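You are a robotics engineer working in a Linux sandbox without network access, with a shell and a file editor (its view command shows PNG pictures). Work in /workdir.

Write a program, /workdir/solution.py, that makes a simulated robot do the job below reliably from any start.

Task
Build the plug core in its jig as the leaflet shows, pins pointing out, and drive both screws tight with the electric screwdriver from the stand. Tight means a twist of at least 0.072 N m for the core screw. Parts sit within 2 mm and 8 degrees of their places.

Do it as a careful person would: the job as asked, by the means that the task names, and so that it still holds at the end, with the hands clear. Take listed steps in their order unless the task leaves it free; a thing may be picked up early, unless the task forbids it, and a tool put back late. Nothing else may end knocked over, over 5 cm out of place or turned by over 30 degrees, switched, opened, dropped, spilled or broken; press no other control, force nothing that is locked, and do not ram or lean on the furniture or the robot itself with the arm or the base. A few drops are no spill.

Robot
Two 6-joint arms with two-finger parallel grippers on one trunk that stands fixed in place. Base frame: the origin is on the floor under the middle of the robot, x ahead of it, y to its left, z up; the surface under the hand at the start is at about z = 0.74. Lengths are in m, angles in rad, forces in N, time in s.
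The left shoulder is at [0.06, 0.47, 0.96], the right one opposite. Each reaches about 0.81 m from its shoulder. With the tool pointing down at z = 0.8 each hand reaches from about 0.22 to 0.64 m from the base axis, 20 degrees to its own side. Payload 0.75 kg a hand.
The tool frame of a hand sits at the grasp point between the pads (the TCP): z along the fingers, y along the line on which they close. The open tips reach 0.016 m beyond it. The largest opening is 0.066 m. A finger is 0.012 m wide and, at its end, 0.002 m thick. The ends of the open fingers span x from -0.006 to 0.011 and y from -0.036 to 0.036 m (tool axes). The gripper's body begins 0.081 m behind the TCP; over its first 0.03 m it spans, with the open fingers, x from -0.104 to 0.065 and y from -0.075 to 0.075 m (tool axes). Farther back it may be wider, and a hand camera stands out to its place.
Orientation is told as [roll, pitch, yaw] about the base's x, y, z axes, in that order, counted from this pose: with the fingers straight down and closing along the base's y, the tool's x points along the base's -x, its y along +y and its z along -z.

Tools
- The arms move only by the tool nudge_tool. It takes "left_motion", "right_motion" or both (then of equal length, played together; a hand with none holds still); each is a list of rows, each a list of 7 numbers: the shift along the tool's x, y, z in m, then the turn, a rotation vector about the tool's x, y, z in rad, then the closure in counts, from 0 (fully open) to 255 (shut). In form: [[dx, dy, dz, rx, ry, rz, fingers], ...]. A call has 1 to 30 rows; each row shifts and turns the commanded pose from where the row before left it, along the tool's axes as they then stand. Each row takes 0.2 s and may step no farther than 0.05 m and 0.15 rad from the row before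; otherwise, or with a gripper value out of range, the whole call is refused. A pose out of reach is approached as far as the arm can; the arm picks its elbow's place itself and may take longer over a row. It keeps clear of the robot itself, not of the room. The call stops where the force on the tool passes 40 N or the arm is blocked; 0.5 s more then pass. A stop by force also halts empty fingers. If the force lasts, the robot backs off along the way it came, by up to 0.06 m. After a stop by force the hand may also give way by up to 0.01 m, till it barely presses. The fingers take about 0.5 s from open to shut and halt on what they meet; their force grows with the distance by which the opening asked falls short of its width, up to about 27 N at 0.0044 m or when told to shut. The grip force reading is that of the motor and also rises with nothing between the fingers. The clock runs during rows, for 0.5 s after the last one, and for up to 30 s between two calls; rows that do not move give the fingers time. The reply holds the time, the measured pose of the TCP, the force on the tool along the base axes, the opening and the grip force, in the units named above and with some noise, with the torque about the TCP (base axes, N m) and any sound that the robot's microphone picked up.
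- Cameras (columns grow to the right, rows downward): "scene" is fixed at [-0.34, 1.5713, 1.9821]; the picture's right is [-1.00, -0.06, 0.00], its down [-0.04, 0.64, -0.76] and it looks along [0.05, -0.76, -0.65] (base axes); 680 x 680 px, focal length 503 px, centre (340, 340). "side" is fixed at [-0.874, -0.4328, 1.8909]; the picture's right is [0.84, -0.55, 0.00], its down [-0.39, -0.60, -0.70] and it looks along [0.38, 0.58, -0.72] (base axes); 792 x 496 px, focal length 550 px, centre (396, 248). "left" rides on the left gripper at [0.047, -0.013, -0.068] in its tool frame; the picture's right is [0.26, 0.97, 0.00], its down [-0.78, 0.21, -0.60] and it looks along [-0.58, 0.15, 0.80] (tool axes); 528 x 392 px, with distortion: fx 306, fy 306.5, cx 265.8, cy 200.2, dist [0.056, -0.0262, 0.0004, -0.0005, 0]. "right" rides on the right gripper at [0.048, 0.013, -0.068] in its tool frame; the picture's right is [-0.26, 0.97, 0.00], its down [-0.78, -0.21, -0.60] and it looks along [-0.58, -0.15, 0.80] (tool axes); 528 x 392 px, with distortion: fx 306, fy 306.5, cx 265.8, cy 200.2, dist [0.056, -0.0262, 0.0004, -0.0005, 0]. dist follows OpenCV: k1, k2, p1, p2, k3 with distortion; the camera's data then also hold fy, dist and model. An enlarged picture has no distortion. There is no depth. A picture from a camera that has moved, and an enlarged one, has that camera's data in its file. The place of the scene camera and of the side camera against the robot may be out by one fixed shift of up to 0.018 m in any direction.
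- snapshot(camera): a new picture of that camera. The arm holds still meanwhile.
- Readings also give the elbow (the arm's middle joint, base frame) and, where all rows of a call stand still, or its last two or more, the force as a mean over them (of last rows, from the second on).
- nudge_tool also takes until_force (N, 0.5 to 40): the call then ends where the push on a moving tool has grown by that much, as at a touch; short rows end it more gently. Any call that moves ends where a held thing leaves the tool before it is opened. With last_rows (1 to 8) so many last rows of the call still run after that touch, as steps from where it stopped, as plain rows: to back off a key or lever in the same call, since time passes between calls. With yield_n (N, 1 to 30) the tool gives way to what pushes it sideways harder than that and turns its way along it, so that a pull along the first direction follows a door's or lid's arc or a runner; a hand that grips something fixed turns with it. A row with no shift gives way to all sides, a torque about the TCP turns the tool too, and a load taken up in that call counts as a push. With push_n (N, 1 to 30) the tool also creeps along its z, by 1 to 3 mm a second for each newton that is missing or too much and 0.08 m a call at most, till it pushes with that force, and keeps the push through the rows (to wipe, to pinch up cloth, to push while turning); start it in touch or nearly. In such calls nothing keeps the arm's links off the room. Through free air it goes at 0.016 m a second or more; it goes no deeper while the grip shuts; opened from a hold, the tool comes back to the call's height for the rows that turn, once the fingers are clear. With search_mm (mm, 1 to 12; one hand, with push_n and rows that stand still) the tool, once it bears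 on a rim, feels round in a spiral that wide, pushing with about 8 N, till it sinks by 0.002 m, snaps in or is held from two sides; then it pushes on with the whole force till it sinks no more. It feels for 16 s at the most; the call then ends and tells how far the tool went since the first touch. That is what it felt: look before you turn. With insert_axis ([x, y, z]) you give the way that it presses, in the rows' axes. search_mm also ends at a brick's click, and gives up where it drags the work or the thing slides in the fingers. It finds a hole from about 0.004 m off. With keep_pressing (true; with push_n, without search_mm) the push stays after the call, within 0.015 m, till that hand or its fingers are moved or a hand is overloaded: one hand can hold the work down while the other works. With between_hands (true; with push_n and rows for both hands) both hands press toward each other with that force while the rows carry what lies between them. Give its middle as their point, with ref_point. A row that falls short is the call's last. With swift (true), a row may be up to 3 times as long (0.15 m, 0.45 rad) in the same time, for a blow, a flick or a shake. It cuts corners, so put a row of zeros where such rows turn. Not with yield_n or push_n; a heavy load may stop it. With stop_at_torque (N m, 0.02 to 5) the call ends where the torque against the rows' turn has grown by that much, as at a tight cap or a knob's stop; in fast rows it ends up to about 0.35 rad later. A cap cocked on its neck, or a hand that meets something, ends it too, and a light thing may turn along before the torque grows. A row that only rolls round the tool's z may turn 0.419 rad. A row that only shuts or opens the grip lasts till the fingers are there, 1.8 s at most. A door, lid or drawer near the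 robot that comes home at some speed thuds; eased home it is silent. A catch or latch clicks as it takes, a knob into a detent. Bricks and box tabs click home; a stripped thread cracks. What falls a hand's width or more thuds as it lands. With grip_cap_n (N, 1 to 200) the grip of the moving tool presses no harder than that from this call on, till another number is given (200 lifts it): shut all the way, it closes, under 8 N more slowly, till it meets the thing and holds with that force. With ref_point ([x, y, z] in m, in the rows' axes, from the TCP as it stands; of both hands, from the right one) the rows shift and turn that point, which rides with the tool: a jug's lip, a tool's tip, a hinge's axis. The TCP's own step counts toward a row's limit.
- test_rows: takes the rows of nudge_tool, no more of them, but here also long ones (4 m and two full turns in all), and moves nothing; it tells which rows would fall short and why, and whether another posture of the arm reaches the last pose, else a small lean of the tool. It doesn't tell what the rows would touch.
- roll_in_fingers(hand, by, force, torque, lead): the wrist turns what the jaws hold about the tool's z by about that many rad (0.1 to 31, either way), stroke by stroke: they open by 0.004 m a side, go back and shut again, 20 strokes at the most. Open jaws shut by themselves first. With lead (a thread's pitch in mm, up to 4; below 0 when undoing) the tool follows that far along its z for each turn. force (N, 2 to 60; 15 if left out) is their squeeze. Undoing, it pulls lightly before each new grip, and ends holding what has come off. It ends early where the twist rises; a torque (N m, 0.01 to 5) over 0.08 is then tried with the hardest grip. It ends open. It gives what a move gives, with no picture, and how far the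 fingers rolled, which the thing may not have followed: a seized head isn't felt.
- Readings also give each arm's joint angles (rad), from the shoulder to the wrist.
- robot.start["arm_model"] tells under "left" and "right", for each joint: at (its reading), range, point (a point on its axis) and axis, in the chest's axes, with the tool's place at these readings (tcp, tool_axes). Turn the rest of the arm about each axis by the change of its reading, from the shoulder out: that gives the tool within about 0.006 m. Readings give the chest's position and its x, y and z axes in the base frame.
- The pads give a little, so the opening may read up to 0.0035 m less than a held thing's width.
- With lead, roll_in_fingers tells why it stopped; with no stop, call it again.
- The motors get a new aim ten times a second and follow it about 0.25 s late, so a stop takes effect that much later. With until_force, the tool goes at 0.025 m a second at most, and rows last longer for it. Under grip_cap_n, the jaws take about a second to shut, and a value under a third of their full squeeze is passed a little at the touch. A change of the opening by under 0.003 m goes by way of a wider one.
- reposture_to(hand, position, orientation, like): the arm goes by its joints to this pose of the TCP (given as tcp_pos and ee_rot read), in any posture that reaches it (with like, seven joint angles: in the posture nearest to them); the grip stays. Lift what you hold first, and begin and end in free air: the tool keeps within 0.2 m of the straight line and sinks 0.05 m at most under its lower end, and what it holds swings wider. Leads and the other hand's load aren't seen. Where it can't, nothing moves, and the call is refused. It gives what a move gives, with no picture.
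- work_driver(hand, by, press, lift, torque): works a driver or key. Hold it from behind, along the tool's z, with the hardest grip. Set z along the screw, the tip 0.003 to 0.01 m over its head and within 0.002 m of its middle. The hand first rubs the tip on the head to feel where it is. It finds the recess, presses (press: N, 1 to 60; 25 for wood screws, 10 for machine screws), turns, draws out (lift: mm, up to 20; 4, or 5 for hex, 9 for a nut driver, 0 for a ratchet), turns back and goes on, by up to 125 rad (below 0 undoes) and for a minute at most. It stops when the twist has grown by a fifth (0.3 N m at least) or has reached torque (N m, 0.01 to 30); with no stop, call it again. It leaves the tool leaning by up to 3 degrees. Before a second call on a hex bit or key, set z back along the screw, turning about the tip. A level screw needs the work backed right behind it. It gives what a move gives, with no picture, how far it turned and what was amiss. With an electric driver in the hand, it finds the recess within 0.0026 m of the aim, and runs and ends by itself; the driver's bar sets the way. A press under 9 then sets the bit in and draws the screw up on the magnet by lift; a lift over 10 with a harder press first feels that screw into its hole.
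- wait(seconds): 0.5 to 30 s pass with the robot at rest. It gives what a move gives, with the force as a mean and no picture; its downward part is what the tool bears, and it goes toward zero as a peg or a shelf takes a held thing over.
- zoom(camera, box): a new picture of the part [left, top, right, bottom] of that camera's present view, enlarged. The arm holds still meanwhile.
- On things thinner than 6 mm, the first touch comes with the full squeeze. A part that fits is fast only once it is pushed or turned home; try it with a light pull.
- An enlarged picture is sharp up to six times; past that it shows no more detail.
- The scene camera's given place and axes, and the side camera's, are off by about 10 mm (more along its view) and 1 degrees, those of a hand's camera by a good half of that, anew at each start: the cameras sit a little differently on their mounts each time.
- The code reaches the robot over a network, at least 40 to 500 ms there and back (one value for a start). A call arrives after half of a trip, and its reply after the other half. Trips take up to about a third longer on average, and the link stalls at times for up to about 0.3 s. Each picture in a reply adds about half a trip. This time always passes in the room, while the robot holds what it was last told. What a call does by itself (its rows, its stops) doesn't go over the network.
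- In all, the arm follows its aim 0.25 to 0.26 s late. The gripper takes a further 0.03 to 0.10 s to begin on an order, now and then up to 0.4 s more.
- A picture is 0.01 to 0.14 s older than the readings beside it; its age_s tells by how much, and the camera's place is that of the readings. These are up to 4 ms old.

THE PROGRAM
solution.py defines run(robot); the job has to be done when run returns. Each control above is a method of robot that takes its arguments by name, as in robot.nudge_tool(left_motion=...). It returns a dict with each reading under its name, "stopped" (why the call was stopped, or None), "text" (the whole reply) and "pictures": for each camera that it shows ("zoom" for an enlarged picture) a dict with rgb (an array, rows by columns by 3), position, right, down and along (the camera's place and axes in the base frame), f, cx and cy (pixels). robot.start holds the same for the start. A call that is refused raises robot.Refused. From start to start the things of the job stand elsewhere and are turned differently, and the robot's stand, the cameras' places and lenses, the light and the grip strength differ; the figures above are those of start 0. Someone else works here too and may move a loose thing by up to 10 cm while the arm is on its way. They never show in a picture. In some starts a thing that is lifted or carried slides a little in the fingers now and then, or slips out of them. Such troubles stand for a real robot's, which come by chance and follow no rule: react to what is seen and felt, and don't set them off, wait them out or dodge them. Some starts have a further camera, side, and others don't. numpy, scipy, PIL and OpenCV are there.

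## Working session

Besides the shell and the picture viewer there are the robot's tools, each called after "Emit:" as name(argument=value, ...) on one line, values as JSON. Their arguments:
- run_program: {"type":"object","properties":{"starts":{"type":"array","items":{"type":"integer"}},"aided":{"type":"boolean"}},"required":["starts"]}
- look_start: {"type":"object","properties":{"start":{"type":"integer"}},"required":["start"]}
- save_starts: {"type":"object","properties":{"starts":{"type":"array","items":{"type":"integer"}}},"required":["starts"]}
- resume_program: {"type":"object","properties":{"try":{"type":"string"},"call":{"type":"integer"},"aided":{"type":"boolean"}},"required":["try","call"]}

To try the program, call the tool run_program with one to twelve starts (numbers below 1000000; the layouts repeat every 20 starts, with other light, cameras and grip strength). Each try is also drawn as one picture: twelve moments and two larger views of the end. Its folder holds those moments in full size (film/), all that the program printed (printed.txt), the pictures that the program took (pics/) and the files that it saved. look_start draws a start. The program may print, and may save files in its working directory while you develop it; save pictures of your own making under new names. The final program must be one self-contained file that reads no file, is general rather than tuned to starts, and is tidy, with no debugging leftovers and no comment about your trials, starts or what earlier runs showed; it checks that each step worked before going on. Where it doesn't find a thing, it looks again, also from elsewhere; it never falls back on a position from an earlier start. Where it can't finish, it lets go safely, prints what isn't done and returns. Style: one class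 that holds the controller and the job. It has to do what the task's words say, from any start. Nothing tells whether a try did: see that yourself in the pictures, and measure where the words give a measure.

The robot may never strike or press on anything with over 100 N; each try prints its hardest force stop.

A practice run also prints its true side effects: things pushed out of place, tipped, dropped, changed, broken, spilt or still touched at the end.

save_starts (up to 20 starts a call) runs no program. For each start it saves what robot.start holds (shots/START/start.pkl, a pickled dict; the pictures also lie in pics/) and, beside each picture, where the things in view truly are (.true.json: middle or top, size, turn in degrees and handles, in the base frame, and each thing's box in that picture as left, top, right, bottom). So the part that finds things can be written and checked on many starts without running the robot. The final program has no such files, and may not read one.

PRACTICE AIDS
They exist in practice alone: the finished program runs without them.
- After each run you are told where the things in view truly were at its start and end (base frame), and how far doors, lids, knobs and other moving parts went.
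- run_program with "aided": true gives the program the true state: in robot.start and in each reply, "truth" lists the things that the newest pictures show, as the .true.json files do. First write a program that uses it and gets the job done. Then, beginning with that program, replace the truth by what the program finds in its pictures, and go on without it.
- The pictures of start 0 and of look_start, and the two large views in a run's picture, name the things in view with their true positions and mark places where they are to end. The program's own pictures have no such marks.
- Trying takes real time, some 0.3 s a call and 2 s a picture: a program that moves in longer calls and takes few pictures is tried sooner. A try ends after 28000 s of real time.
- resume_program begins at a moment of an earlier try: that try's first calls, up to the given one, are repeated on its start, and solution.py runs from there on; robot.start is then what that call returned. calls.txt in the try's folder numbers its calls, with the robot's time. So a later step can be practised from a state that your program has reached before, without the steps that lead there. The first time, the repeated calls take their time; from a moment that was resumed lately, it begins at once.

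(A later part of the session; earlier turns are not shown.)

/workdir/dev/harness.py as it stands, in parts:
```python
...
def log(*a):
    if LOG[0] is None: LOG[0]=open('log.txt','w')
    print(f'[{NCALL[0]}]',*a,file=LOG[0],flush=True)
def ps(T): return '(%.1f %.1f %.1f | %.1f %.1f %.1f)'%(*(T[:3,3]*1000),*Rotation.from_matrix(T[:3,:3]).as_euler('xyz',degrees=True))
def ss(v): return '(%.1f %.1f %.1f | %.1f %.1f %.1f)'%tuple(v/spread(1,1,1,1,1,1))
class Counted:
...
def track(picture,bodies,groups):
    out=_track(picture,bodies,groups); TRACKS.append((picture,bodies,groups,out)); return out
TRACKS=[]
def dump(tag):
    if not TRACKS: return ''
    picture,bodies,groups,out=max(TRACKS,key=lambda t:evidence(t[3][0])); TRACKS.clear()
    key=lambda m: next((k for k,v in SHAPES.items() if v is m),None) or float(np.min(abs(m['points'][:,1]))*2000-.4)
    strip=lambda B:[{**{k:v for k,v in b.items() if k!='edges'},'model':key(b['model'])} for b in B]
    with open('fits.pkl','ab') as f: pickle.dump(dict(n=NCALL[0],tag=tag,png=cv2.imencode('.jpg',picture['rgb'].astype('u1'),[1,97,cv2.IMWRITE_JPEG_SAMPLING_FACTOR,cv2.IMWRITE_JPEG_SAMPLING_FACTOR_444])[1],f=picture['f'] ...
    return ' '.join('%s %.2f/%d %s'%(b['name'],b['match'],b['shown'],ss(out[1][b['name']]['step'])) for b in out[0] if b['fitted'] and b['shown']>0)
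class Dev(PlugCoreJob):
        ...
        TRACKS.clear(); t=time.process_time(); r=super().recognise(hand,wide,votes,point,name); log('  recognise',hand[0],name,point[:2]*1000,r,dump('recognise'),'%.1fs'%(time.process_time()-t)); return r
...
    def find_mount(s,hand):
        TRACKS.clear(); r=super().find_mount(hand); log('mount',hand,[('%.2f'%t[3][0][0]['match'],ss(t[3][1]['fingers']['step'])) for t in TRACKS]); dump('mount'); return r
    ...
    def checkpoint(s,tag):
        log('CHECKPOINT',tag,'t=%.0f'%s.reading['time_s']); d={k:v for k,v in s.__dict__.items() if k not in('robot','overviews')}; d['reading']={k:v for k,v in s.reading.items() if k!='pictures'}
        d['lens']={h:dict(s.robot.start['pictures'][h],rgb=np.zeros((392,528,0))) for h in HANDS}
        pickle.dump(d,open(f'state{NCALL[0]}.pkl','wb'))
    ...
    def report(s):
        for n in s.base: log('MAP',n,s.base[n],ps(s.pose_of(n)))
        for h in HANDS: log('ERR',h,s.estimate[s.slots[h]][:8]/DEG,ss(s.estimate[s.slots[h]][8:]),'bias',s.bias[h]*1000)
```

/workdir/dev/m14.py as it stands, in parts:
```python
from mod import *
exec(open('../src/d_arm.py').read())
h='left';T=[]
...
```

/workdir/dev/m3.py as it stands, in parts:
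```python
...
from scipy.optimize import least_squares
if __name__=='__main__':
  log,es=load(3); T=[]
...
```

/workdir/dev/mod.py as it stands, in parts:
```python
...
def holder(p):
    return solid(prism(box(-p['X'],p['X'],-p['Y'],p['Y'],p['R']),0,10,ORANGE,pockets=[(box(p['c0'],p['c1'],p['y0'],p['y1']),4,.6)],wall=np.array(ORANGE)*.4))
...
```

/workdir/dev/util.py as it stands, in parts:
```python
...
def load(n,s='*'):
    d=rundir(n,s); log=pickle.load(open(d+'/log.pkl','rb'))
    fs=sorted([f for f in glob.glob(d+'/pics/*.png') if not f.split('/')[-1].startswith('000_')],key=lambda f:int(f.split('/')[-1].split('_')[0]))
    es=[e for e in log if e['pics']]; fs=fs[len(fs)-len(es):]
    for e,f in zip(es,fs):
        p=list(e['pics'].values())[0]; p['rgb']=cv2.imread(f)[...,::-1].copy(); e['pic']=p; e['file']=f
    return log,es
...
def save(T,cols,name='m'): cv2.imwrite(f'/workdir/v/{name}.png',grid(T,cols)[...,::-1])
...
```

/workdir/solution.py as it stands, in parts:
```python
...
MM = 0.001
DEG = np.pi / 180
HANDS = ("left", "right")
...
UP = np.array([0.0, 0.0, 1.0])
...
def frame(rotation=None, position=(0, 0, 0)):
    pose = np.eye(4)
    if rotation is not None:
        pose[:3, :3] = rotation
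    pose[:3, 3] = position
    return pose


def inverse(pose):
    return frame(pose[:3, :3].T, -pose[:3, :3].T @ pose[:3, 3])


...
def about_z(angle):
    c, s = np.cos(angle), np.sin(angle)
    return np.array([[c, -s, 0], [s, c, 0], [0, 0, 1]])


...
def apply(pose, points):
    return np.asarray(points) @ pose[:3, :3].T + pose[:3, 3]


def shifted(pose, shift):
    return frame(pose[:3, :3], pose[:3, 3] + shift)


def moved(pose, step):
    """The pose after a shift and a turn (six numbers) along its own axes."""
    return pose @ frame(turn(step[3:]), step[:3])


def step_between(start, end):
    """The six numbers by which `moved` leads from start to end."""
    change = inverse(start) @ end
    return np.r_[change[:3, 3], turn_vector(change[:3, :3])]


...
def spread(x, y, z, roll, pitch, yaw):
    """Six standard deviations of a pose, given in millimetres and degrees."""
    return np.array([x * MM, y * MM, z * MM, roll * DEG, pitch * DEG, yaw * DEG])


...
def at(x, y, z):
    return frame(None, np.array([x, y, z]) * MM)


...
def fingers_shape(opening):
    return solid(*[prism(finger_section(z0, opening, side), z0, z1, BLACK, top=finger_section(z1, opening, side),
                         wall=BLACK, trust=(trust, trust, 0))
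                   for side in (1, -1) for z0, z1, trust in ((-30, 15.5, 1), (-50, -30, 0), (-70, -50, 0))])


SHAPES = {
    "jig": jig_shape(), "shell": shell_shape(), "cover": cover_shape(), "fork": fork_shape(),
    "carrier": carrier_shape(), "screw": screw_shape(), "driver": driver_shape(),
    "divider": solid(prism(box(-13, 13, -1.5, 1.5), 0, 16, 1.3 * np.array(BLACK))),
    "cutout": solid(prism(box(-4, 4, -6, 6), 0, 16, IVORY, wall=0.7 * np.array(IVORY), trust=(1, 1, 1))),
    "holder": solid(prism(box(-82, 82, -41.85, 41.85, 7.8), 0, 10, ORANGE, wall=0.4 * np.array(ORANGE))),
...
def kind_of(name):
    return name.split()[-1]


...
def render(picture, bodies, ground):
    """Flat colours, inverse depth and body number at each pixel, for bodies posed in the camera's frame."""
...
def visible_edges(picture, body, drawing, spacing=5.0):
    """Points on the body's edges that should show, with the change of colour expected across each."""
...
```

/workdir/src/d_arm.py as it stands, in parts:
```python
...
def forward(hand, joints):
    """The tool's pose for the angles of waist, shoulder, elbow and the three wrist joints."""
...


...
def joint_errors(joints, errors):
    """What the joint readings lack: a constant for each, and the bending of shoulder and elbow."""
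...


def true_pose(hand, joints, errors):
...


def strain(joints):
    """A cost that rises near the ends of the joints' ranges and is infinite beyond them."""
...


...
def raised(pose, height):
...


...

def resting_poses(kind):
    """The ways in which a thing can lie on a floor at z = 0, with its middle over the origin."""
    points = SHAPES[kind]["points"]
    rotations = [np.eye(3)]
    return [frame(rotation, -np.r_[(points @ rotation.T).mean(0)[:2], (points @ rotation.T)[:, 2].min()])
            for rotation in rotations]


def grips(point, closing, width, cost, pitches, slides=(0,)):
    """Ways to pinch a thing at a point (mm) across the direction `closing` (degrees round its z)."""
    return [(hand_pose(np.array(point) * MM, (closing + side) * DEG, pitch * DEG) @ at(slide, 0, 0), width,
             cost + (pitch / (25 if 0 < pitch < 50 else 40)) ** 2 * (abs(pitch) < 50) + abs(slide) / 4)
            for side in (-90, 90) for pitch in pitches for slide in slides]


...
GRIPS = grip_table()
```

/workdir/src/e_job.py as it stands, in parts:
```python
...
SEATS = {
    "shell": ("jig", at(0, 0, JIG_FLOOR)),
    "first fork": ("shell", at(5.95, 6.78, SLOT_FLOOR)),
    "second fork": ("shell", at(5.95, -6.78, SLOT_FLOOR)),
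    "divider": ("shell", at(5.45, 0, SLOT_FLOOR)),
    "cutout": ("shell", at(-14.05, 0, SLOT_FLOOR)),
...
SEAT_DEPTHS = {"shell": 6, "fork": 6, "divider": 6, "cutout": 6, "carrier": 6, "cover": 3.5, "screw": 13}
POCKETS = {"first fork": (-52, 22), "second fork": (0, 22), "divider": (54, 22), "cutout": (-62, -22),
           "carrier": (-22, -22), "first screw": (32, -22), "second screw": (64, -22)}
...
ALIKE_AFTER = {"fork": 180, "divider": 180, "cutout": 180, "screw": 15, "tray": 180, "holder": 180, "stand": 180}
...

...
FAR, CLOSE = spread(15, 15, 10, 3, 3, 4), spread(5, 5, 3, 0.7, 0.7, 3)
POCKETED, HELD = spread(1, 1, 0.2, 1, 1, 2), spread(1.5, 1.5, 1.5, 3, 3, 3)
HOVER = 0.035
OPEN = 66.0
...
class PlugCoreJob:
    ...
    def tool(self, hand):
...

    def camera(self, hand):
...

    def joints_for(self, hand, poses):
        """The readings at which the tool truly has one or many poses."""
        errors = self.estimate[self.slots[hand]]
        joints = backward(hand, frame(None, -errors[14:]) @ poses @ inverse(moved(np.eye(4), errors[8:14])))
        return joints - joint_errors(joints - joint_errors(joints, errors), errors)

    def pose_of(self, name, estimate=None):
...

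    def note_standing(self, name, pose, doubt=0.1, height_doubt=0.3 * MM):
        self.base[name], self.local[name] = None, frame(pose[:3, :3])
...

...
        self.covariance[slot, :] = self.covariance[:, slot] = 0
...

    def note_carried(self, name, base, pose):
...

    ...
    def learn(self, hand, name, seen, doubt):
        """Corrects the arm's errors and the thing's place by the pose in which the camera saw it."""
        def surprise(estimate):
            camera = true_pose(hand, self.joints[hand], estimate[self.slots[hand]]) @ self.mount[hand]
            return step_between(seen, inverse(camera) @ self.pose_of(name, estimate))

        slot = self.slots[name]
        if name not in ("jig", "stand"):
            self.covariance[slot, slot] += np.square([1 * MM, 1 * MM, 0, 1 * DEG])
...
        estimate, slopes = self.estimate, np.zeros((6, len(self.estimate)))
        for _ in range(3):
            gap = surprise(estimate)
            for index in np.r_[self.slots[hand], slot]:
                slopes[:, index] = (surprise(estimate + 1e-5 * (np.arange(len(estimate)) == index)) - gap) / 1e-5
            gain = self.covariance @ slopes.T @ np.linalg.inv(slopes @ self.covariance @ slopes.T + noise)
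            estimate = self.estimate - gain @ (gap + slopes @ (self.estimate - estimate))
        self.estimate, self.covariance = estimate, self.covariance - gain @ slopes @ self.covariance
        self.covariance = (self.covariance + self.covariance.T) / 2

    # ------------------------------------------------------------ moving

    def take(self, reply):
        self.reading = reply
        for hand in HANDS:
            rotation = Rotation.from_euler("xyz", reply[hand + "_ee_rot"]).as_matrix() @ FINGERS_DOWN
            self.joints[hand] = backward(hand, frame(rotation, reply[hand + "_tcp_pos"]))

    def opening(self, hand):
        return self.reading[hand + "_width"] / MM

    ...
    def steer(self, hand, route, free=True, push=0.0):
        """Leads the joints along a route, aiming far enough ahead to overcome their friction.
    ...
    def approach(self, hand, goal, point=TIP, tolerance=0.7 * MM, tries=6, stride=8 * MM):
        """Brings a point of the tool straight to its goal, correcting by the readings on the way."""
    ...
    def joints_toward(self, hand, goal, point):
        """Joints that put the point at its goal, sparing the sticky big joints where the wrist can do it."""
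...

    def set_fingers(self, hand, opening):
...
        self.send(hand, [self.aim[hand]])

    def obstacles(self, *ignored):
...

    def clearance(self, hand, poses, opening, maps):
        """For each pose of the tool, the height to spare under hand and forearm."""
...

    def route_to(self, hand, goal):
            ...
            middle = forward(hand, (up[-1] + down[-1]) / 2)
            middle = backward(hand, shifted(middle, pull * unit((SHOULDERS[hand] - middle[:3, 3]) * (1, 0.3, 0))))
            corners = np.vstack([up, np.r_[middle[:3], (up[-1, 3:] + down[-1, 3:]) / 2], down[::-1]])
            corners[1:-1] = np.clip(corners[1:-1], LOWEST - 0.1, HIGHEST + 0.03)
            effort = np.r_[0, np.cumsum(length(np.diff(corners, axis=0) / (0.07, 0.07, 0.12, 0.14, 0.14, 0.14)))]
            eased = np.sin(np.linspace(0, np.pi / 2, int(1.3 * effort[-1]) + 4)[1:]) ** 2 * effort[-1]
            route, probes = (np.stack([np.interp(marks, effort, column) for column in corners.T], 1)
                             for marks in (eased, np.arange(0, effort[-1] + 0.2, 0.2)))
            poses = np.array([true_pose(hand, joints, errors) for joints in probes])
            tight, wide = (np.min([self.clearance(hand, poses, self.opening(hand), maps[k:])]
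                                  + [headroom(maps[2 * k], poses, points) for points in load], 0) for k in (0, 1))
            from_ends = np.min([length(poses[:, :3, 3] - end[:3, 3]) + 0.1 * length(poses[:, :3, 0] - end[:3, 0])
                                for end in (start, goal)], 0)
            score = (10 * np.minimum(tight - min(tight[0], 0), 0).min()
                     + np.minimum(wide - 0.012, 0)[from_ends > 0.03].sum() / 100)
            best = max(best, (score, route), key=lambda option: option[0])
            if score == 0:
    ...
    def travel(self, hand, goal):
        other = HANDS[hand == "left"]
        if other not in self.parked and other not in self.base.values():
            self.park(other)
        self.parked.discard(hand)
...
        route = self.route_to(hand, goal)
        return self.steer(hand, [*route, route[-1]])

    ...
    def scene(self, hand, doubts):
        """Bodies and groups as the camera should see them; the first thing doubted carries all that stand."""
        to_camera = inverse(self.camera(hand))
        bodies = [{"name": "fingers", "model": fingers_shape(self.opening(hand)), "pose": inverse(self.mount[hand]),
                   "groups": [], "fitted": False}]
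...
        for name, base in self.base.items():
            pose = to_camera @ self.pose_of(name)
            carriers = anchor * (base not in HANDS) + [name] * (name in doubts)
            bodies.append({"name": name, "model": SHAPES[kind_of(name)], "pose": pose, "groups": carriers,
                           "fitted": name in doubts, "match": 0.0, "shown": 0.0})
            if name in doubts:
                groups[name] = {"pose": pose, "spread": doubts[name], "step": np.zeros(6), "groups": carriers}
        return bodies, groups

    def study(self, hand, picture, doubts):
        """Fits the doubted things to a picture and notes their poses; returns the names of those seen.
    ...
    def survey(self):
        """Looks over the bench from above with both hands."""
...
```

View /workdir/v/m.png

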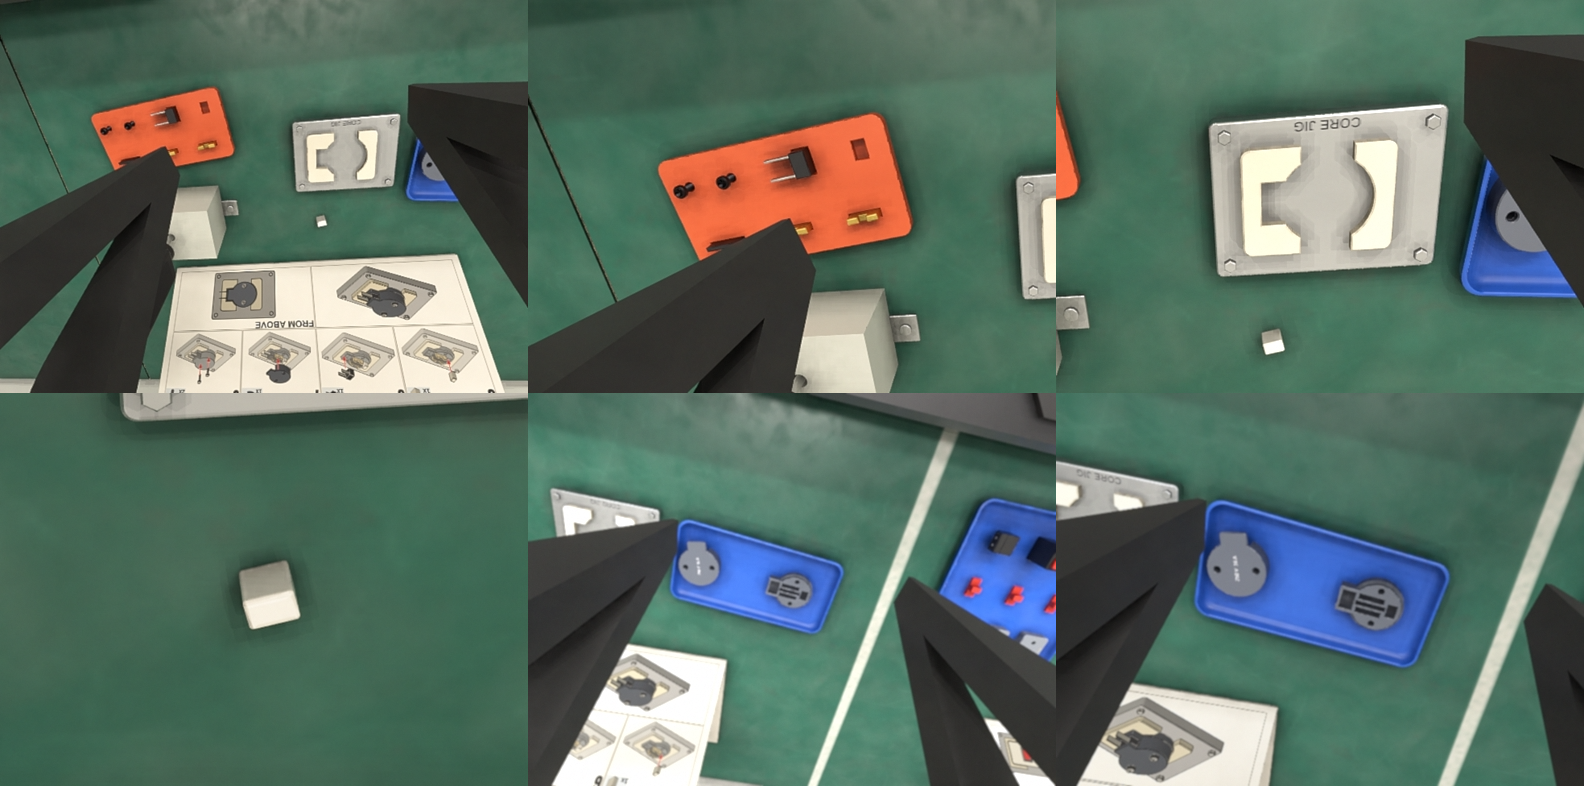

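```bash
cd /workdir && python - <<'E'
import re
p='src/d_arm.py'; s=open(p).read()
s=s.replace('''def true_pose(hand, joints, errors):
    return moved(forward(hand, joints + joint_errors(joints, errors)), errors[8:])
''','''def true_pose(hand, joints, errors):
    """The tool's pose given the errors of the joints, of the hand's mounting, and a shift for the rest."""
    return shifted(moved(forward(hand, joints + joint_errors(joints, errors)), errors[8:14]), errors[14:])
''')
s=s.replace('''def grips(point''','''def resting_poses(kind):
    """The ways in which a thing can lie on a floor at z = 0, with its middle over the origin."""
    points = SHAPES[kind]["points"]
    rotations = [np.eye(3)]
    return [frame(rotation, -np.r_[(points @ rotation.T).mean(0)[:2], (points @ rotation.T)[:, 2].min()])
            for rotation in rotations]


def grips(point''')
open(p,'w').write(s)
p='src/e_job.py'; s=open(p).read()
s=s[:s.index('\n\ndef resting_poses')]+'\n'
s=s.replace('''ARM_DOUBT = np.r_[np.array([1.2, 1.2, 1.5, 2.5, 2.5, 2.5]) * DEG, 0.02, 0.02, spread(1.5, 1.5, 1.5, 0.5, 0.5, 0.5)]''',
'''ARM_DOUBT = np.r_[np.array([1.2, 1.2, 1.5, 2.5, 2.5, 2.5]) * DEG, 0.02, 0.02, spread(1.5, 1.5, 1.5, 0.5, 0.5, 0.5),
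                  np.full(3, 0.6 * MM)]''')
s=s.replace('''        self.drift = {hand: np.zeros(3) for hand in HANDS}
''','')
s=s.replace('''        return shifted(true_pose(hand, self.joints[hand], self.estimate[self.slots[hand]]), self.drift[hand])''','''        return true_pose(hand, self.joints[hand], self.estimate[self.slots[hand]])''')
s=s.replace('''frame(None, -self.drift[hand]) @ poses @ inverse(moved(np.eye(4), errors[8:])))''','''frame(None, -errors[14:]) @ poses @ inverse(moved(np.eye(4), errors[8:14])))''')
s=s.replace('''shifted(true_pose(hand, joints, errors), self.drift[hand]) for''','''true_pose(hand, joints, errors) for''')
s=s.replace('''        slot = self.slots[name]
        self.base[name], self.local[name] = None, frame(pose[:3, :3])
        self.estimate[slot] = np.r_[pose[:3, 3], 0]
        self.covariance[slot, :] = self.covariance[:, slot] = 0
        self.covariance[slot, slot] = np.square([doubt, doubt, height_doubt, 10 * doubt])
''','''        self.base[name], self.local[name] = None, frame(pose[:3, :3])
        self.restart(self.slots[name], np.r_[pose[:3, 3], 0], [doubt, doubt, height_doubt, 10 * doubt])

    def restart(self, slot, values, doubts):
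        self.estimate[slot] = values
        self.covariance[slot, :] = self.covariance[:, slot] = 0
        self.covariance[slot, slot] = np.square(doubts)
''')
s=s.replace('''        noise = 9 * doubt + np.diag(spread(0.5, 0.5, 0.5, 0.4, 0.4, 0.3) ** 2)
''','''        along_sight = np.r_[0.004 * seen[:3, 3] @ seen[:3, :3], 0, 0, 0]
        noise = 9 * doubt + np.diag(spread(0.15, 0.15, 0.15, 0.4, 0.4, 0.3) ** 2) + np.outer(along_sight, along_sight)
''')
a=s.index('        middle = SHAPES[kind_of(name)]["points"].mean(0)\n        self.drift'); b=s.index('\n    # ------------------------------------------------------------ moving')
s=s[:a]+s[b:]
s=s.replace('''        self.parked.discard(hand)
        route''','''        self.parked.discard(hand)
        self.restart(self.slots[hand][14:], 0, ARM_DOUBT[14:])
        route''')
s=s.replace('''    def set_fingers(self, hand, opening):
        self.closure[hand] = int(round(255 * (1 - min(opening, OPEN) / OPEN)))
''','''    def set_fingers(self, hand, opening):
        self.closure[hand] = int(round(255 * (1 - np.clip(opening / OPEN, 0, 1))))
''')
assert 'drift' not in s
open(p,'w').write(s)
E
cat > src/f_handle.py <<'E'
    def stock_holder(self):
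        """Notes the small parts in their pockets of the holder."""
        for name, (x, y) in POCKETS.items():
            if name not in self.base:
                self.base[name], self.local[name] = "holder", at(x, y, 4)

    def look_at(self, hand, name, radius=0.035):
        """Takes a close look at a thing, with what it stands in or carries and what the hand holds."""
        anchor = self.base[name] or name
        doubts = {anchor: CLOSE}
        doubts.update({other: HELD if base == hand else POCKETED
                       for other, base in self.base.items() if base in (anchor, hand)})
        middle = apply(self.pose_of(name), SHAPES[kind_of(name)]["points"].mean(0))
        return self.study(hand, self.picture(hand, middle, radius), doubts)

    def look_at_load(self, hand, name):
        """Finds how a thing sits in the fingers; False if it does not show there."""
        points = SHAPES[kind_of(name)]["points"]
        picture = self.picture(hand, apply(self.pose_of(name), points.mean(0)), 0.6 * np.ptp(points, axis=0).max() + 0.008)
        bodies, _ = track(picture, *self.scene(hand, {name: HELD}))
        body = next(body for body in bodies if body["name"] == name)
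        if body["match"] > 0.55:
            self.note_carried(name, hand, self.camera(hand) @ body["pose"])
        return body["match"] > 0.55

    # ------------------------------------------------------------ handling the parts

    def seats_of(self, name):
        """The part's poses in its seat, in the frame of what it goes into."""
        return [SEATS[name][1] @ frame(about_z(angle * DEG))
                for angle in range(0, 360, ALIKE_AFTER.get(kind_of(name), 360))]

    def grip_costs(self, hand, name, pose, play, maps):
        """The cost of each grip on the part at that pose, with the fingers opened by `play` (mm) beside it."""
        table = GRIPS[kind_of(name)]
        tools = pose @ table["pose"]
        costs = table["cost"] + sum(strain(self.joints_for(hand, frame(None, height * UP) @ tools))
                                    for height in (0, HOVER))
        for width in np.unique(table["width"][np.isfinite(costs)]):
            rows = (table["width"] == width) & np.isfinite(costs)
            spare = np.min([self.clearance(hand, tools[rows], width + gap, maps) for gap in (1, play)], 0)
            costs[rows] += np.where(spare > 0, 0, np.inf)
        return costs

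    def plan_move(self, name, goals):
        """The cheapest way to bring a part to one of several poses: cost, hand, grip's number, goal's number."""
        maps, plans = self.obstacles(name), []
        for hand in HANDS:
            taking = self.grip_costs(hand, name, self.pose_of(name), 10, maps)
            costs = np.array([taking + self.grip_costs(hand, name, goal, 4, maps) for goal in goals])
            goal, grip = np.unravel_index(costs.argmin(), costs.shape)
            plans.append((costs.min(), hand, grip, goal))
        return min(plans)

    def pick(self, name, hand, number):
        grip, width = (GRIPS[kind_of(name)][key][number] for key in ("pose", "width"))
        self.set_fingers(hand, width + 24)
        self.travel(hand, raised(self.pose_of(name) @ grip, HOVER))
        if name not in self.look_at(hand, name, 0.06):
            return False
        self.set_fingers(hand, width + 10)
        self.approach(hand, raised(self.pose_of(name) @ grip, 12 * MM), tolerance=1.5 * MM, stride=12 * MM)
        if name not in self.look_at(hand, name):
            return False
        self.approach(hand, self.pose_of(name) @ grip, stride=5 * MM)
        self.set_fingers(hand, 0)
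        if not -4 < self.opening(hand) - width < 1.5:
            return False
        self.note_carried(name, hand, self.pose_of(name))
        tool = self.tool(hand)
        self.approach(hand, raised(tool, 9 * MM), tolerance=2 * MM, stride=3.1 * MM, tries=1)
        self.approach(hand, raised(tool, HOVER), tolerance=4 * MM, stride=HOVER, tries=1)
        return self.look_at_load(hand, name)

    def insert(self, name, hand, seat):
        base, depth = SEATS[name][0], SEAT_DEPTHS[kind_of(name)] * MM

        def goal(height, offset=(0, 0)):
            return shifted(self.pose_of(base) @ seat, (*offset, height)) @ inverse(self.local[name])

        def height():
            return self.pose_of(name)[2, 3] - (self.pose_of(base) @ seat)[2, 3]

        self.travel(hand, goal(HOVER))
        for level, radius in ((depth + 12 * MM, 0.07), (depth + 3 * MM, 0.05 if base == "jig" else 0.035)):
            if not {base, name} <= self.look_at(hand, base, radius):
                return False
            self.approach(hand, goal(level), self.local[name][:3, 3], tolerance=1 * MM)
        for attempt in range(12):
            if attempt % 3 == 0:
                self.look_at(hand, base, radius)
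            foot = self.local[name][:3, 3]
            self.approach(hand, goal(depth + 1.5 * MM), foot, tolerance=0.5 * MM)
            stalls = 0
            while stalls < 3 and height() > 1 * MM:
                before = height()
                self.steer(hand, [self.joints_toward(hand, goal(before - (1.5 + 0.7 * stalls) * MM), foot)], free=False)
                stalls = stalls + 1 if height() > before - 0.3 * MM else 0
                log('    down', ss(step_between(self.pose_of(base) @ seat, self.pose_of(name))), self.reading[hand + '_contact_force'])
            if height() < depth - 2 * MM:
                break
        self.look_at(hand, base, radius)
        pose = self.pose_of(base) @ seat
        self.set_fingers(hand, self.opening(hand) + 7)
        if name in ("shell", "cover"):
            self.note_standing(name, pose, 1 * MM, 1 * MM)
        else:
            self.note_carried(name, base, pose)
        tool = self.tool(hand)
        self.approach(hand, raised(tool, 9 * MM), tolerance=2 * MM, stride=5 * MM, tries=1)
        self.approach(hand, raised(tool, 25 * MM), tolerance=4 * MM, stride=HOVER, tries=1)
        self.set_fingers(hand, OPEN)
        return name in self.look_at(hand, name)

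    def fit(self, name):
        seats = self.seats_of(name)
        cost, hand, grip, goal = self.plan_move(name, [self.pose_of(SEATS[name][0]) @ seat for seat in seats])
        log('PLAN', name, cost, hand, ps(GRIPS[kind_of(name)]['pose'][grip]), GRIPS[kind_of(name)]['width'][grip], goal)
        return np.isfinite(cost) and self.pick(name, hand, grip) and self.insert(name, hand, seats[goal])


E
cat > dev/t2.py <<'E'
def run(robot):
    j=Dev(Counted(robot)); j.survey(); j.stock_holder(); j.checkpoint('survey')
    for name in SEATS:
        ok=j.fit(name); log('FIT',name,ok); j.checkpoint(name)
        if not ok: break
    j.report()
E
cat > dev/ov.py <<'E'
# overlay viewer: python dev/ov.py RUN [call numbers...]
import sys; sys.path[:0]=['/workdir','/workdir/dev']
from util import *
import solution as S
def fits(d):
    out=[]
    with open(d+'/fits.pkl','rb') as f:
        while True:
            try: out.append(pickle.load(f))
            except EOFError: return out
def unstrip(B): return [dict(b,model=S.SHAPES[b['model']] if isinstance(b['model'],str) else S.fingers_shape(b['model'])) for b in B]
def pic(e): return dict(rgb=cv2.imdecode(e['png'],1).astype('f'),f=e['f'],centre=e['centre'])
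def draw(p,B,label='',z=1):
    im=cv2.resize(p['rgb'].astype('u1'),None,fx=z,fy=z,interpolation=cv2.INTER_CUBIC); dr=S.render(p,B,S.GREEN)
    for b in B:
        ed=S.visible_edges(p,b,dr,5.0)
        for q,t in zip(ed['pixel'],ed['trust']):
            x,y=np.rint((q+.5)*z-.5).astype(int); im[y:y+1+(z>1),x:x+1+(z>1)]=(255,0,255) if b.get('fitted') else (0,255,255)
    cv2.putText(im,label,(4,14),0,0.45,(255,255,0)); return im
def rd(r): return glob.glob(f'/workdir/runs/{int(r.split("_")[0]):03d}_start{r.split("_")[1] if "_" in r else "*"}')[0]
if __name__=='__main__':
    F=fits(rd(sys.argv[1])); ns=[int(a) for a in sys.argv[2:]]
    T=[draw(pic(e),unstrip(e['out']),f"{e['n']} "+' '.join('%s %.2f'%(b['name'][-6:],b['match']) for b in e['out'] if b['fitted'] and b['shown']>0),2 if len(ns)<3 else 1) for e in F if e['n'] in ns]
    save(T,min(3,len(T)) if len(T)!=4 else 2)
E
python - <<'E'
p='/workdir/dev/harness.py'; s=open(p).read()
s=s.replace("    def find_mount(s,hand):","""    def look_at_load(s,hand,name,*a,**k):
        TRACKS.clear(); r=super().look_at_load(hand,name,*a,**k); log('  load',hand[0],dump('load'),'w %.1f'%s.opening(hand)); return r
    def find_mount(s,hand):""")
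s=s.replace("for b in out[0] if b['fitted'])","for b in out[0] if b['fitted'] and b['shown']>0)")
open(p,'w').write(s)
p='/workdir/src/e_job.py'; s=open(p).read()
s=s.replace("groups, anchor = dict.fromkeys(doubts), list(doubts)[:1]","groups, anchor = dict.fromkeys(doubts), [name for name in doubts if not self.base[name]][:1]")
open(p,'w').write(s)
E
./mk t2
```

```text
(no output)
```

Emit:
run_program(starts=[3], aided=true)

```text
start 3: the program crashed; ended at 300 s after 282 calls; force stops 0; side effects: none; picture: runs/012_start3/film.png
truly, at the start (base frame, m): core shell middle [0.394, 0.273, 0.75], turned -95.0 degrees; core cover middle [0.379, 0.154, 0.752], turned -170.0 degrees; thermal cutout middle [0.465, 0.01, 0.748], turned 13.0 degrees; prong carrier middle [0.304, -0.173, 0.752], turned -83.0 degrees; electric cross screwdriver middle [0.439, -0.18, 0.899], turned -90.0 degrees; shell tray middle [0.39, 0.227, 0.747], turned -95.0 degrees; core leaflet middle [0.635, -0.005, 0.873], turned -89.0 degrees; core parts holder middle [0.328, -0.183, 0.745], turned -83.0 degrees
truly, at the end (base frame, m): core shell middle [0.37, 0.035, 0.758], turned -90.0 degrees; core cover middle [0.379, 0.154, 0.752], turned -170.0 degrees; contact fork middle [0.372, 0.033, 0.766], turned -90.0 degrees; thermal cutout middle [0.465, 0.01, 0.748], turned 13.0 degrees; prong carrier middle [0.304, -0.174, 0.752], turned -83.0 degrees; shell tray middle [0.39, 0.227, 0.747], turned -95.0 degrees; core parts holder middle [0.328, -0.184, 0.745], turned -83.0 degrees; electric cross screwdriver middle [0.439, -0.18, 0.899], turned -90.0 degrees; core leaflet middle [0.635, -0.005, 0.873], turned -89.0 degrees; rocker switch middle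 [0.275, 0.565, 0.765], turned -90.0 degrees; cord inlet middle [0.275, 0.508, 0.755], turned -90.0 degrees; safety shutter middle [0.34, 0.507, 0.75], turned -90.0 degrees; safety shutter middle [0.34, 0.565, 0.75], turned -90.0 degrees; surge module middle [0.275, 0.623, 0.754], turned -90.0 degrees; strip parts tray middle [0.345, 0.565, 0.747], turned -90.0 degrees; safety shutter middle [0.34, 0.623, 0.75], turned -90.0 degrees
truly, parts that move: way bar (green end pushed in: it drives in; red: o slides from -5 (shut) to 5 (open) mm: 5 at the start, 5 to 5 on the way, 5 at the end
Traceback (most recent call last):
  File "solution.py", line 1357, in run
    j.report()
    ~~~~~~~~^^
  File "solution.py", line 1351, in report
    for h in HANDS: log('ERR',h,s.estimate[s.slots[h]][:8]/DEG,ss(s.estimate[s.slots[h]][8:]),'bias',s.bias[h]*1000)
                                                               ~~^^^^^^^^^^^^^^^^^^^^^^^^^^^^
  File "solution.py", line 1298, in ss
    def ss(v): return '(%.1f %.1f %.1f | %.1f %.1f %.1f)'%tuple(v/spread(1,1,1,1,1,1))
                                                                ~^~~~~~~~~~~~~~~~~~~~
ValueError: operands could not be broadcast together with shapes (9,) (6,)
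```

```bash
cd /workdir; sed -i 's/\]\[8:\])/][8:14])/' dev/harness.py; sed -n '/CHECKPOINT survey/,$p' runs/012_start3/log.txt | cut -c1-220 | head -150
```

```text
[40] CHECKPOINT survey t=59
[40] PLAN shell 0.0 left (4.2 0.0 20.3 | 180.0 0.0 180.0) 50 0
[43]  travel l [-0.55  0.62  1.72  0.06  0.82  1.18] (-5.0 3.1 -1.0 | 0.5 0.3 -0.2)
[44]   study l shell 0.92/2051 (-1.9 0.6 -1.4 | 0.1 -0.0 -0.0)
[48]   approach 3 True (-0.5 -0.6 0.6 | -0.3 -0.0 -0.0)
[49]   study l shell 0.93/3270 (0.1 0.5 0.1 | -0.5 0.1 -0.1)
[56]   approach 7 True (0.3 -0.2 0.4 | -0.1 -0.0 0.1)
[60]   approach 3 True (-0.7 1.2 -1.1 | 0.2 0.4 0.1)
[61]   approach 1 True (2.0 -0.3 0.1 | 0.1 -0.0 0.4)
[62]   load l shell 0.86/2619 (1.7 -0.6 -0.2 | -0.4 -0.1 -0.1) w 49.1
[63]  travel l [-0.97  1.01  0.96  0.08  1.2   0.68] (-0.1 0.8 -0.1 | -0.2 0.1 0.3)
[64]   study l jig 0.99/865 (-0.6 -0.1 -0.5 | 0.3 -0.1 0.0) shell 0.84/2326 (-0.0 -0.0 0.1 | -0.1 -0.1 -0.3)
[71]   approach 7 True (-0.7 0.3 0.8 | 0.2 0.1 0.1)
[72]   study l jig 0.95/1320 (0.1 0.1 0.1 | -0.2 0.1 0.0) shell 0.76/2839 (-0.2 -0.1 0.2 | 0.1 0.3 0.4)
[75]   approach 3 True (0.4 -0.8 0.2 | -0.0 -0.2 -0.0)
[76]   study l jig 0.99/1230 (0.1 -0.1 0.2 | -0.1 0.1 -0.0) shell 0.78/2662 (-0.1 -0.0 0.2 | 0.2 -0.0 0.1)
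[82]   approach 6 False (-0.5 1.5 0.6 | 0.7 0.3 -0.1)
[83]     down (1.7 0.2 6.1 | 0.3 -0.6 0.1) [-0.1, 1.3, 0.3]
[84]     down (1.5 0.5 5.7 | 0.4 -0.4 -0.2) [-1.2, 1.3, 2.5]
[85]     down (1.5 0.6 5.6 | 0.4 -0.4 -0.2) [-0.7, 0.1, 2.1]
[86]     down (1.1 0.5 3.9 | 0.4 -0.3 -0.2) [-0.1, -0.5, 0.4]
[87]     down (1.1 0.5 3.6 | 0.3 -0.4 -0.0) [-0.2, -0.4, 1.3]
[88]     down (1.2 0.7 2.5 | 0.3 -0.4 -0.0) [0.0, -1.7, -0.2]
[89]     down (1.2 0.8 1.3 | 0.3 -0.4 -0.0) [-0.1, -1.1, 0.0]
[90]     down (1.2 0.8 0.9 | 0.2 -0.5 -0.0) [0.4, -1.1, 1.6]
[91]   study l jig 0.87/1790 (0.3 0.1 0.5 | 0.0 -0.1 -0.0)
[94]   approach 2 True (0.6 -0.8 1.7 | -0.2 -0.0 0.0)
[95]   approach 1 True (0.7 0.9 0.5 | 0.1 0.0 0.1)
[97]   study l shell 0.86/3365 (-0.2 -0.1 0.3 | -0.0 0.1 0.1)
[97] FIT shell True
[97] CHECKPOINT shell t=117
[97] PLAN first fork 0.455928089220451 right (0.0 -7.3 24.8 | 180.0 -12.0 90.0) 22 0
[102]  travel r [ 0.98  0.65  1.67 -0.26  0.67 -2.08] (-0.6 1.6 0.6 | 0.2 0.3 -0.1)
[103]   study r holder 1.00/845 (1.1 1.5 -0.3 | -0.8 0.3 -0.2) first fork 0.99/217 (-0.2 -0.3 -0.0 | -0.9 -0.2 0.1) second fork 0.85/255 (-0.5 -0.1 -0.0 | -0.9 0.3 -0.1) carrier 0.83/295 (0.3 -0.8 -0.0 | -0.1 -0.1 -2.7)
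[107]   approach 3 True (-0.6 0.1 1.0 | -0.2 0.1 0.1)
[108]   study r holder 1.00/370 (-0.1 0.6 0.4 | -1.1 -0.0 0.1) first fork 0.94/372 (0.2 -1.0 -0.0 | -2.3 0.1 -0.0) second fork 0.77/42 (0.5 -0.7 0.0 | 0.1 0.2 1.0) carrier 1.00/40 (-0.5 -0.2 0.0 | 0.0 -0.1 0.7)
[116]   approach 8 False (-0.8 0.2 -0.3 | -0.8 0.5 -0.0)
[120]   approach 3 True (-1.1 -0.7 -0.8 | -0.1 0.2 -0.0)
[121]   approach 1 True (-0.2 -0.1 0.4 | -0.1 -0.0 0.4)
[122]   load r first fork 0.79/628 (0.1 -1.8 -0.4 | -7.1 -2.0 0.2) w 20.8
[123]  travel r [ 1.12  1.04  0.88 -0.34  1.01 -1.85] (-2.9 1.2 -4.3 | 0.0 0.5 -0.1)
[124]   study r shell 0.93/1134 (-0.4 -0.8 1.9 | 0.1 0.1 -0.4) first fork 0.84/294 (-0.0 1.0 0.3 | 3.5 0.2 -0.5)
[129]   approach 5 True (-0.8 0.3 -0.2 | 0.2 -0.1 0.1)
[130]   study r shell 0.76/2260 (0.1 0.2 0.1 | -1.0 0.2 0.2) first fork 0.85/484 (0.1 0.1 -0.2 | 0.3 -0.4 0.4)
[135]   approach 5 True (-0.2 0.9 0.3 | 0.3 -0.1 0.1)
[136]   study r shell 0.69/2539 (0.2 0.7 1.2 | 1.9 0.3 -1.2)
[142]   approach 6 False (0.7 -1.1 -0.2 | -0.2 -0.3 -0.2)
[143]     down (1.4 0.3 5.8 | 0.0 -0.1 0.1) [0.2, 0.0, 0.3]
[144]     down (-0.7 -0.8 5.8 | -0.0 0.3 0.1) [0.4, -2.0, 0.5]
[145]     down (-2.6 -1.4 6.0 | 0.3 0.5 0.2) [0.4, 0.2, 0.5]
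[146]     down (-1.9 -1.4 5.6 | 0.2 0.4 0.2) [0.5, -1.1, 1.3]
[147]     down (-1.6 0.4 6.1 | 0.7 0.3 0.4) [1.1, 1.0, 0.5]
[148]     down (-0.8 -1.6 5.2 | 0.2 0.2 0.1) [0.3, -1.8, 0.5]
[149]     down (-0.8 -1.6 5.1 | 0.2 0.2 0.1) [-1.3, -2.1, 0.2]
[150]     down (-1.3 -1.5 5.1 | 0.2 0.3 0.2) [-0.1, -1.7, 0.1]
[151]     down (-2.4 -0.9 5.1 | 0.3 0.5 0.2) [-0.4, 1.0, 0.7]
[157]   approach 6 True (0.4 -0.2 0.1 | -0.3 0.1 0.0)
[158]     down (-0.3 0.9 7.9 | 0.4 0.3 0.2) [-1.4, -2.5, 0.7]
[159]     down (-0.2 -0.4 6.6 | 0.1 0.3 -0.1) [-1.6, -3.4, 0.9]
[160]     down (-0.3 -0.2 6.6 | 0.1 0.3 -0.1) [-1.6, -2.1, 0.3]
[161]     down (-1.2 0.0 6.6 | 0.2 0.5 0.0) [-0.7, -0.1, 0.3]
[162]     down (-1.1 0.1 6.5 | 0.2 0.5 0.0) [-0.1, -0.7, 1.5]
[166]   approach 4 True (-0.3 0.3 0.2 | -0.3 0.0 -0.1)
[167]     down (0.2 -0.0 7.2 | 0.0 0.3 0.1) [-0.5, -1.2, 1.3]
[168]     down (0.1 -0.0 7.1 | 0.0 0.3 0.1) [-0.5, -1.3, -0.6]
[169]     down (-1.1 0.3 7.3 | 0.3 0.6 0.2) [0.6, 0.8, 1.1]
[170]   study r shell 0.71/2351 (0.5 -0.2 -0.3 | -0.6 0.0 1.0) first fork 0.58/428 (-0.2 -0.7 1.2 | 0.2 1.9 0.2)
[176]   approach 6 False (0.5 0.4 0.7 | -1.5 0.8 -0.5)
[177]     down (-0.1 -0.2 6.4 | 0.9 1.5 0.4) [-2.2, -3.5, 2.0]
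[178]     down (-0.3 -0.1 6.3 | 0.9 1.5 0.4) [-2.1, -2.9, 2.2]
[179]     down (-0.4 0.1 6.3 | 0.9 1.7 0.4) [-1.8, -3.2, 3.3]
[180]     down (-0.5 0.2 6.3 | 0.9 1.7 0.4) [-2.3, -2.9, 2.5]
[186]   approach 6 False (0.6 -1.6 -0.3 | -1.8 0.7 -0.4)
[187]     down (-0.2 -0.5 8.3 | 0.6 1.3 0.6) [-1.4, -2.4, 1.5]
[188]     down (0.2 0.4 8.5 | 0.8 1.2 0.7) [-0.6, -1.6, 0.2]
[189]     down (0.0 -0.8 6.5 | 0.4 1.3 0.6) [-1.4, -3.3, -0.1]
[190]     down (-0.1 -0.6 6.5 | 0.4 1.3 0.5) [-2.2, -3.7, 0.3]
[191]     down (-0.9 -0.5 6.1 | 0.4 1.4 0.6) [-2.2, -3.2, 0.7]
[192]     down (-1.4 -0.2 6.1 | 0.5 1.4 0.6) [-0.6, -0.2, 1.1]
[193]     down (-1.5 -0.2 6.1 | 0.5 1.4 0.6) [-0.7, -1.1, 3.2]
[194]     down (-1.5 -0.1 6.1 | 0.5 1.4 0.6) [-1.7, -2.0, 3.1]
[200]   approach 6 False (-0.4 -0.6 -2.5 | -1.0 0.6 -0.2)
[201]     down (-0.9 0.5 10.0 | 0.5 1.0 0.2) [-1.3, -0.9, 0.2]
[202]     down (0.0 0.1 9.9 | 0.4 0.8 0.1) [-1.4, -1.7, 0.3]
[203]     down (0.4 -0.1 8.3 | 0.4 0.7 0.1) [-1.2, -2.6, 1.0]
[204]     down (0.2 -0.1 7.8 | 0.3 0.6 0.0) [-2.0, -3.9, -0.4]
[205]     down (-1.0 0.5 7.7 | 0.4 0.8 0.1) [-0.3, -0.2, 0.9]
[206]     down (-1.0 0.5 7.6 | 0.4 0.8 0.1) [-0.5, -1.8, 1.0]
[207]     down (-0.9 0.5 7.5 | 0.4 0.7 0.1) [-0.1, -0.5, 0.9]
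[208]   study r shell 0.73/2425 (0.1 -0.0 -0.4 | -0.8 -0.1 0.5)
[214]   approach 6 True (-0.2 -0.3 0.2 | -0.3 0.3 -0.2)
[215]     down (-0.7 0.4 7.3 | 0.3 0.4 0.0) [-0.3, -0.8, 0.8]
[216]     down (-0.9 0.5 6.3 | 0.3 0.4 0.0) [-0.2, 0.2, 0.1]
[217]     down (-0.5 0.3 6.2 | 0.3 0.3 0.2) [-1.2, -1.6, 2.6]
[218]     down (-0.4 0.3 6.1 | 0.3 0.3 0.2) [-0.5, -0.9, 3.6]
[219]     down (-0.4 0.3 6.1 | 0.3 0.3 0.2) [-1.9, -1.5, 4.4]
[223]   approach 4 True (-0.1 -0.2 -0.2 | -0.4 -0.0 0.1)
[224]     down (-1.1 1.8 8.4 | 0.5 0.5 0.4) [0.2, 0.5, 0.2]
[225]     down (-0.4 1.4 8.0 | 0.4 0.4 0.3) [0.5, 0.3, 0.0]
[226]     down (-0.5 1.1 7.8 | 0.4 0.4 0.1) [0.8, -0.4, 1.3]
[227]     down (-0.4 0.3 7.1 | 0.4 0.4 0.1) [-0.5, 0.2, -0.1]
[228]     down (-0.1 0.1 7.0 | 0.3 0.3 0.2) [0.1, 0.1, 0.5]
[229]     down (-0.3 0.2 6.9 | 0.4 0.4 0.3) [-0.2, -0.6, 0.4]
[230]     down (-0.5 0.3 6.9 | 0.4 0.4 0.3) [-1.2, -1.5, 0.4]
[232]   approach 2 True (0.3 -0.4 -0.1 | -0.4 0.1 0.1)
[233]     down (-1.3 0.0 7.7 | 0.2 0.4 0.3) [0.0, 0.4, 0.4]
[234]     down (0.0 0.2 7.6 | 0.1 0.3 0.3) [0.1, -1.5, 0.8]
[235]     down (-0.3 0.5 6.6 | 0.1 0.3 0.3) [-1.3, -0.1, 1.0]
[236]     down (-0.8 0.6 6.6 | 0.1 0.4 0.3) [0.3, 0.3, 0.1]
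[237]     down (-0.9 0.7 6.2 | 0.2 0.5 0.3) [1.4, 1.1, 0.6]
[238]     down (-0.9 0.7 6.2 | 0.3 0.5 0.3) [-0.7, 0.3, 2.3]
[239]     down (-0.6 0.6 6.1 | 0.3 0.4 0.3) [-0.9, -0.9, 0.9]
[240]     down (-0.6 0.4 6.1 | 0.2 0.4 0.3) [-0.1, -0.9, 1.6]
[241]   study r shell 0.70/2480 (-0.1 -0.0 -0.3 | -0.7 -0.2 0.0)
[247]   approach 6 True (-0.1 0.2 -0.4 | -0.4 0.2 -0.1)
[248]     down (0.4 -0.1 7.9 | 0.1 0.3 0.0) [-2.0, -3.4, 0.5]
[249]     down (-1.1 0.5 7.9 | 0.2 0.7 0.2) [-0.1, -0.2, -0.1]
[250]     down (-0.5 0.3 7.1 | 0.2 0.5 0.2) [-1.1, -1.0, 0.5]
[251]     down (0.8 -0.2 6.4 | 0.1 0.2 0.1) [-0.2, -0.6, -0.4]
[252]     down (-0.7 0.5 6.9 | 0.2 0.7 0.3) [0.1, -1.1, -0.1]
[253]     down (-0.7 0.4 6.8 | 0.2 0.7 0.3) [-1.0, 0.1, 0.7]
[254]     down (-0.7 0.4 6.8 | 0.2 0.7 0.3) [-0.2, -1.3, 0.1]
[260]   approach 6 True (-0.4 0.2 0.2 | 0.1 0.0 0.1)
[261]     down (-0.3 0.3 6.6 | 0.0 -0.0 0.1) [-1.1, -2.2, 3.2]
[262]     down (-1.0 0.3 6.2 | 0.1 0.1 -0.0) [-1.1, -4.3, 3.5]
[263]     down (-1.1 0.2 6.2 | 0.1 0.1 -0.0) [-0.3, -0.6, 3.2]
[264]     down (-1.3 0.3 6.1 | 0.1 0.2 0.0) [-1.5, -0.8, 4.5]
[265]     down (-1.4 0.3 6.1 | 0.1 0.2 0.0) [-1.3, -1.1, 5.2]
[271]   approach 6 False (0.4 1.8 0.5 | 0.8 -0.3 0.3)
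[272]     down (-0.4 0.5 6.2 | -0.1 -0.2 -0.1) [-0.3, -1.4, 2.1]
[273]     down (-0.5 0.6 6.2 | -0.1 -0.2 -0.1) [-2.5, -2.9, 3.0]
[274]     down (-0.9 0.7 6.1 | 0.0 -0.1 -0.1) [0.3, -0.1, 4.5]
[275]     down (-1.0 0.8 6.1 | 0.0 -0.1 -0.1) [-1.7, -1.5, 5.6]
[276]   study r shell 0.74/2402 (-0.7 0.4 0.8 | 1.4 0.4 -1.9)
[279]   approach 2 True (0.2 -0.9 0.2 | -0.1 -0.2 0.1)
[280]   approach 1 True (-1.1 0.3 1.1 | 0.1 0.2 -0.0)
[282]   study r shell 0.79/3272 (0.3 0.3 1.2 | 1.6 0.5 1.1) first fork 0.42/395 (0.6 0.6 -0.0 | 1.6 0.0 -0.5)
[282] FIT first fork False
[282] CHECKPOINT first fork t=300
[282] MAP holder None (322.9 -188.1 740.0 | 0.0 0.0 -83.9)
[282] MAP jig None (367.4 34.4 739.9 | 0.0 0.0 -90.7)
[282] MAP cutout None (462.0 3.4 738.3 | 0.0 0.0 -170.0)
[282] MAP stand None (434.3 -186.3 740.0 | 0.0 0.0 -90.7)
[282] MAP driver stand (434.3 -186.3 746.0 | 0.0 0.0 -90.7)
[282] MAP tray None (389.4 220.2 740.1 | 0.0 0.0 -95.8)
[282] MAP shell None (367.9 34.5 750.3 | 0.0 0.0 -91.2)
[282] MAP cover None (381.8 149.2 743.2 | 0.0 0.0 -170.9)
[282] MAP leaflet None (540.0 -20.0 740.0 | 0.0 0.0 -88.5)
[282] MAP first fork shell (374.5 28.4 756.3 | 0.0 0.0 -91.2)
[282] MAP second fork holder (344.6 -185.2 743.2 | -1.6 0.5 -84.0)
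```

```bash
cd /workdir && python dev/ov.py 12 108 122 130 136 241 282
```

```text
(no output)
```

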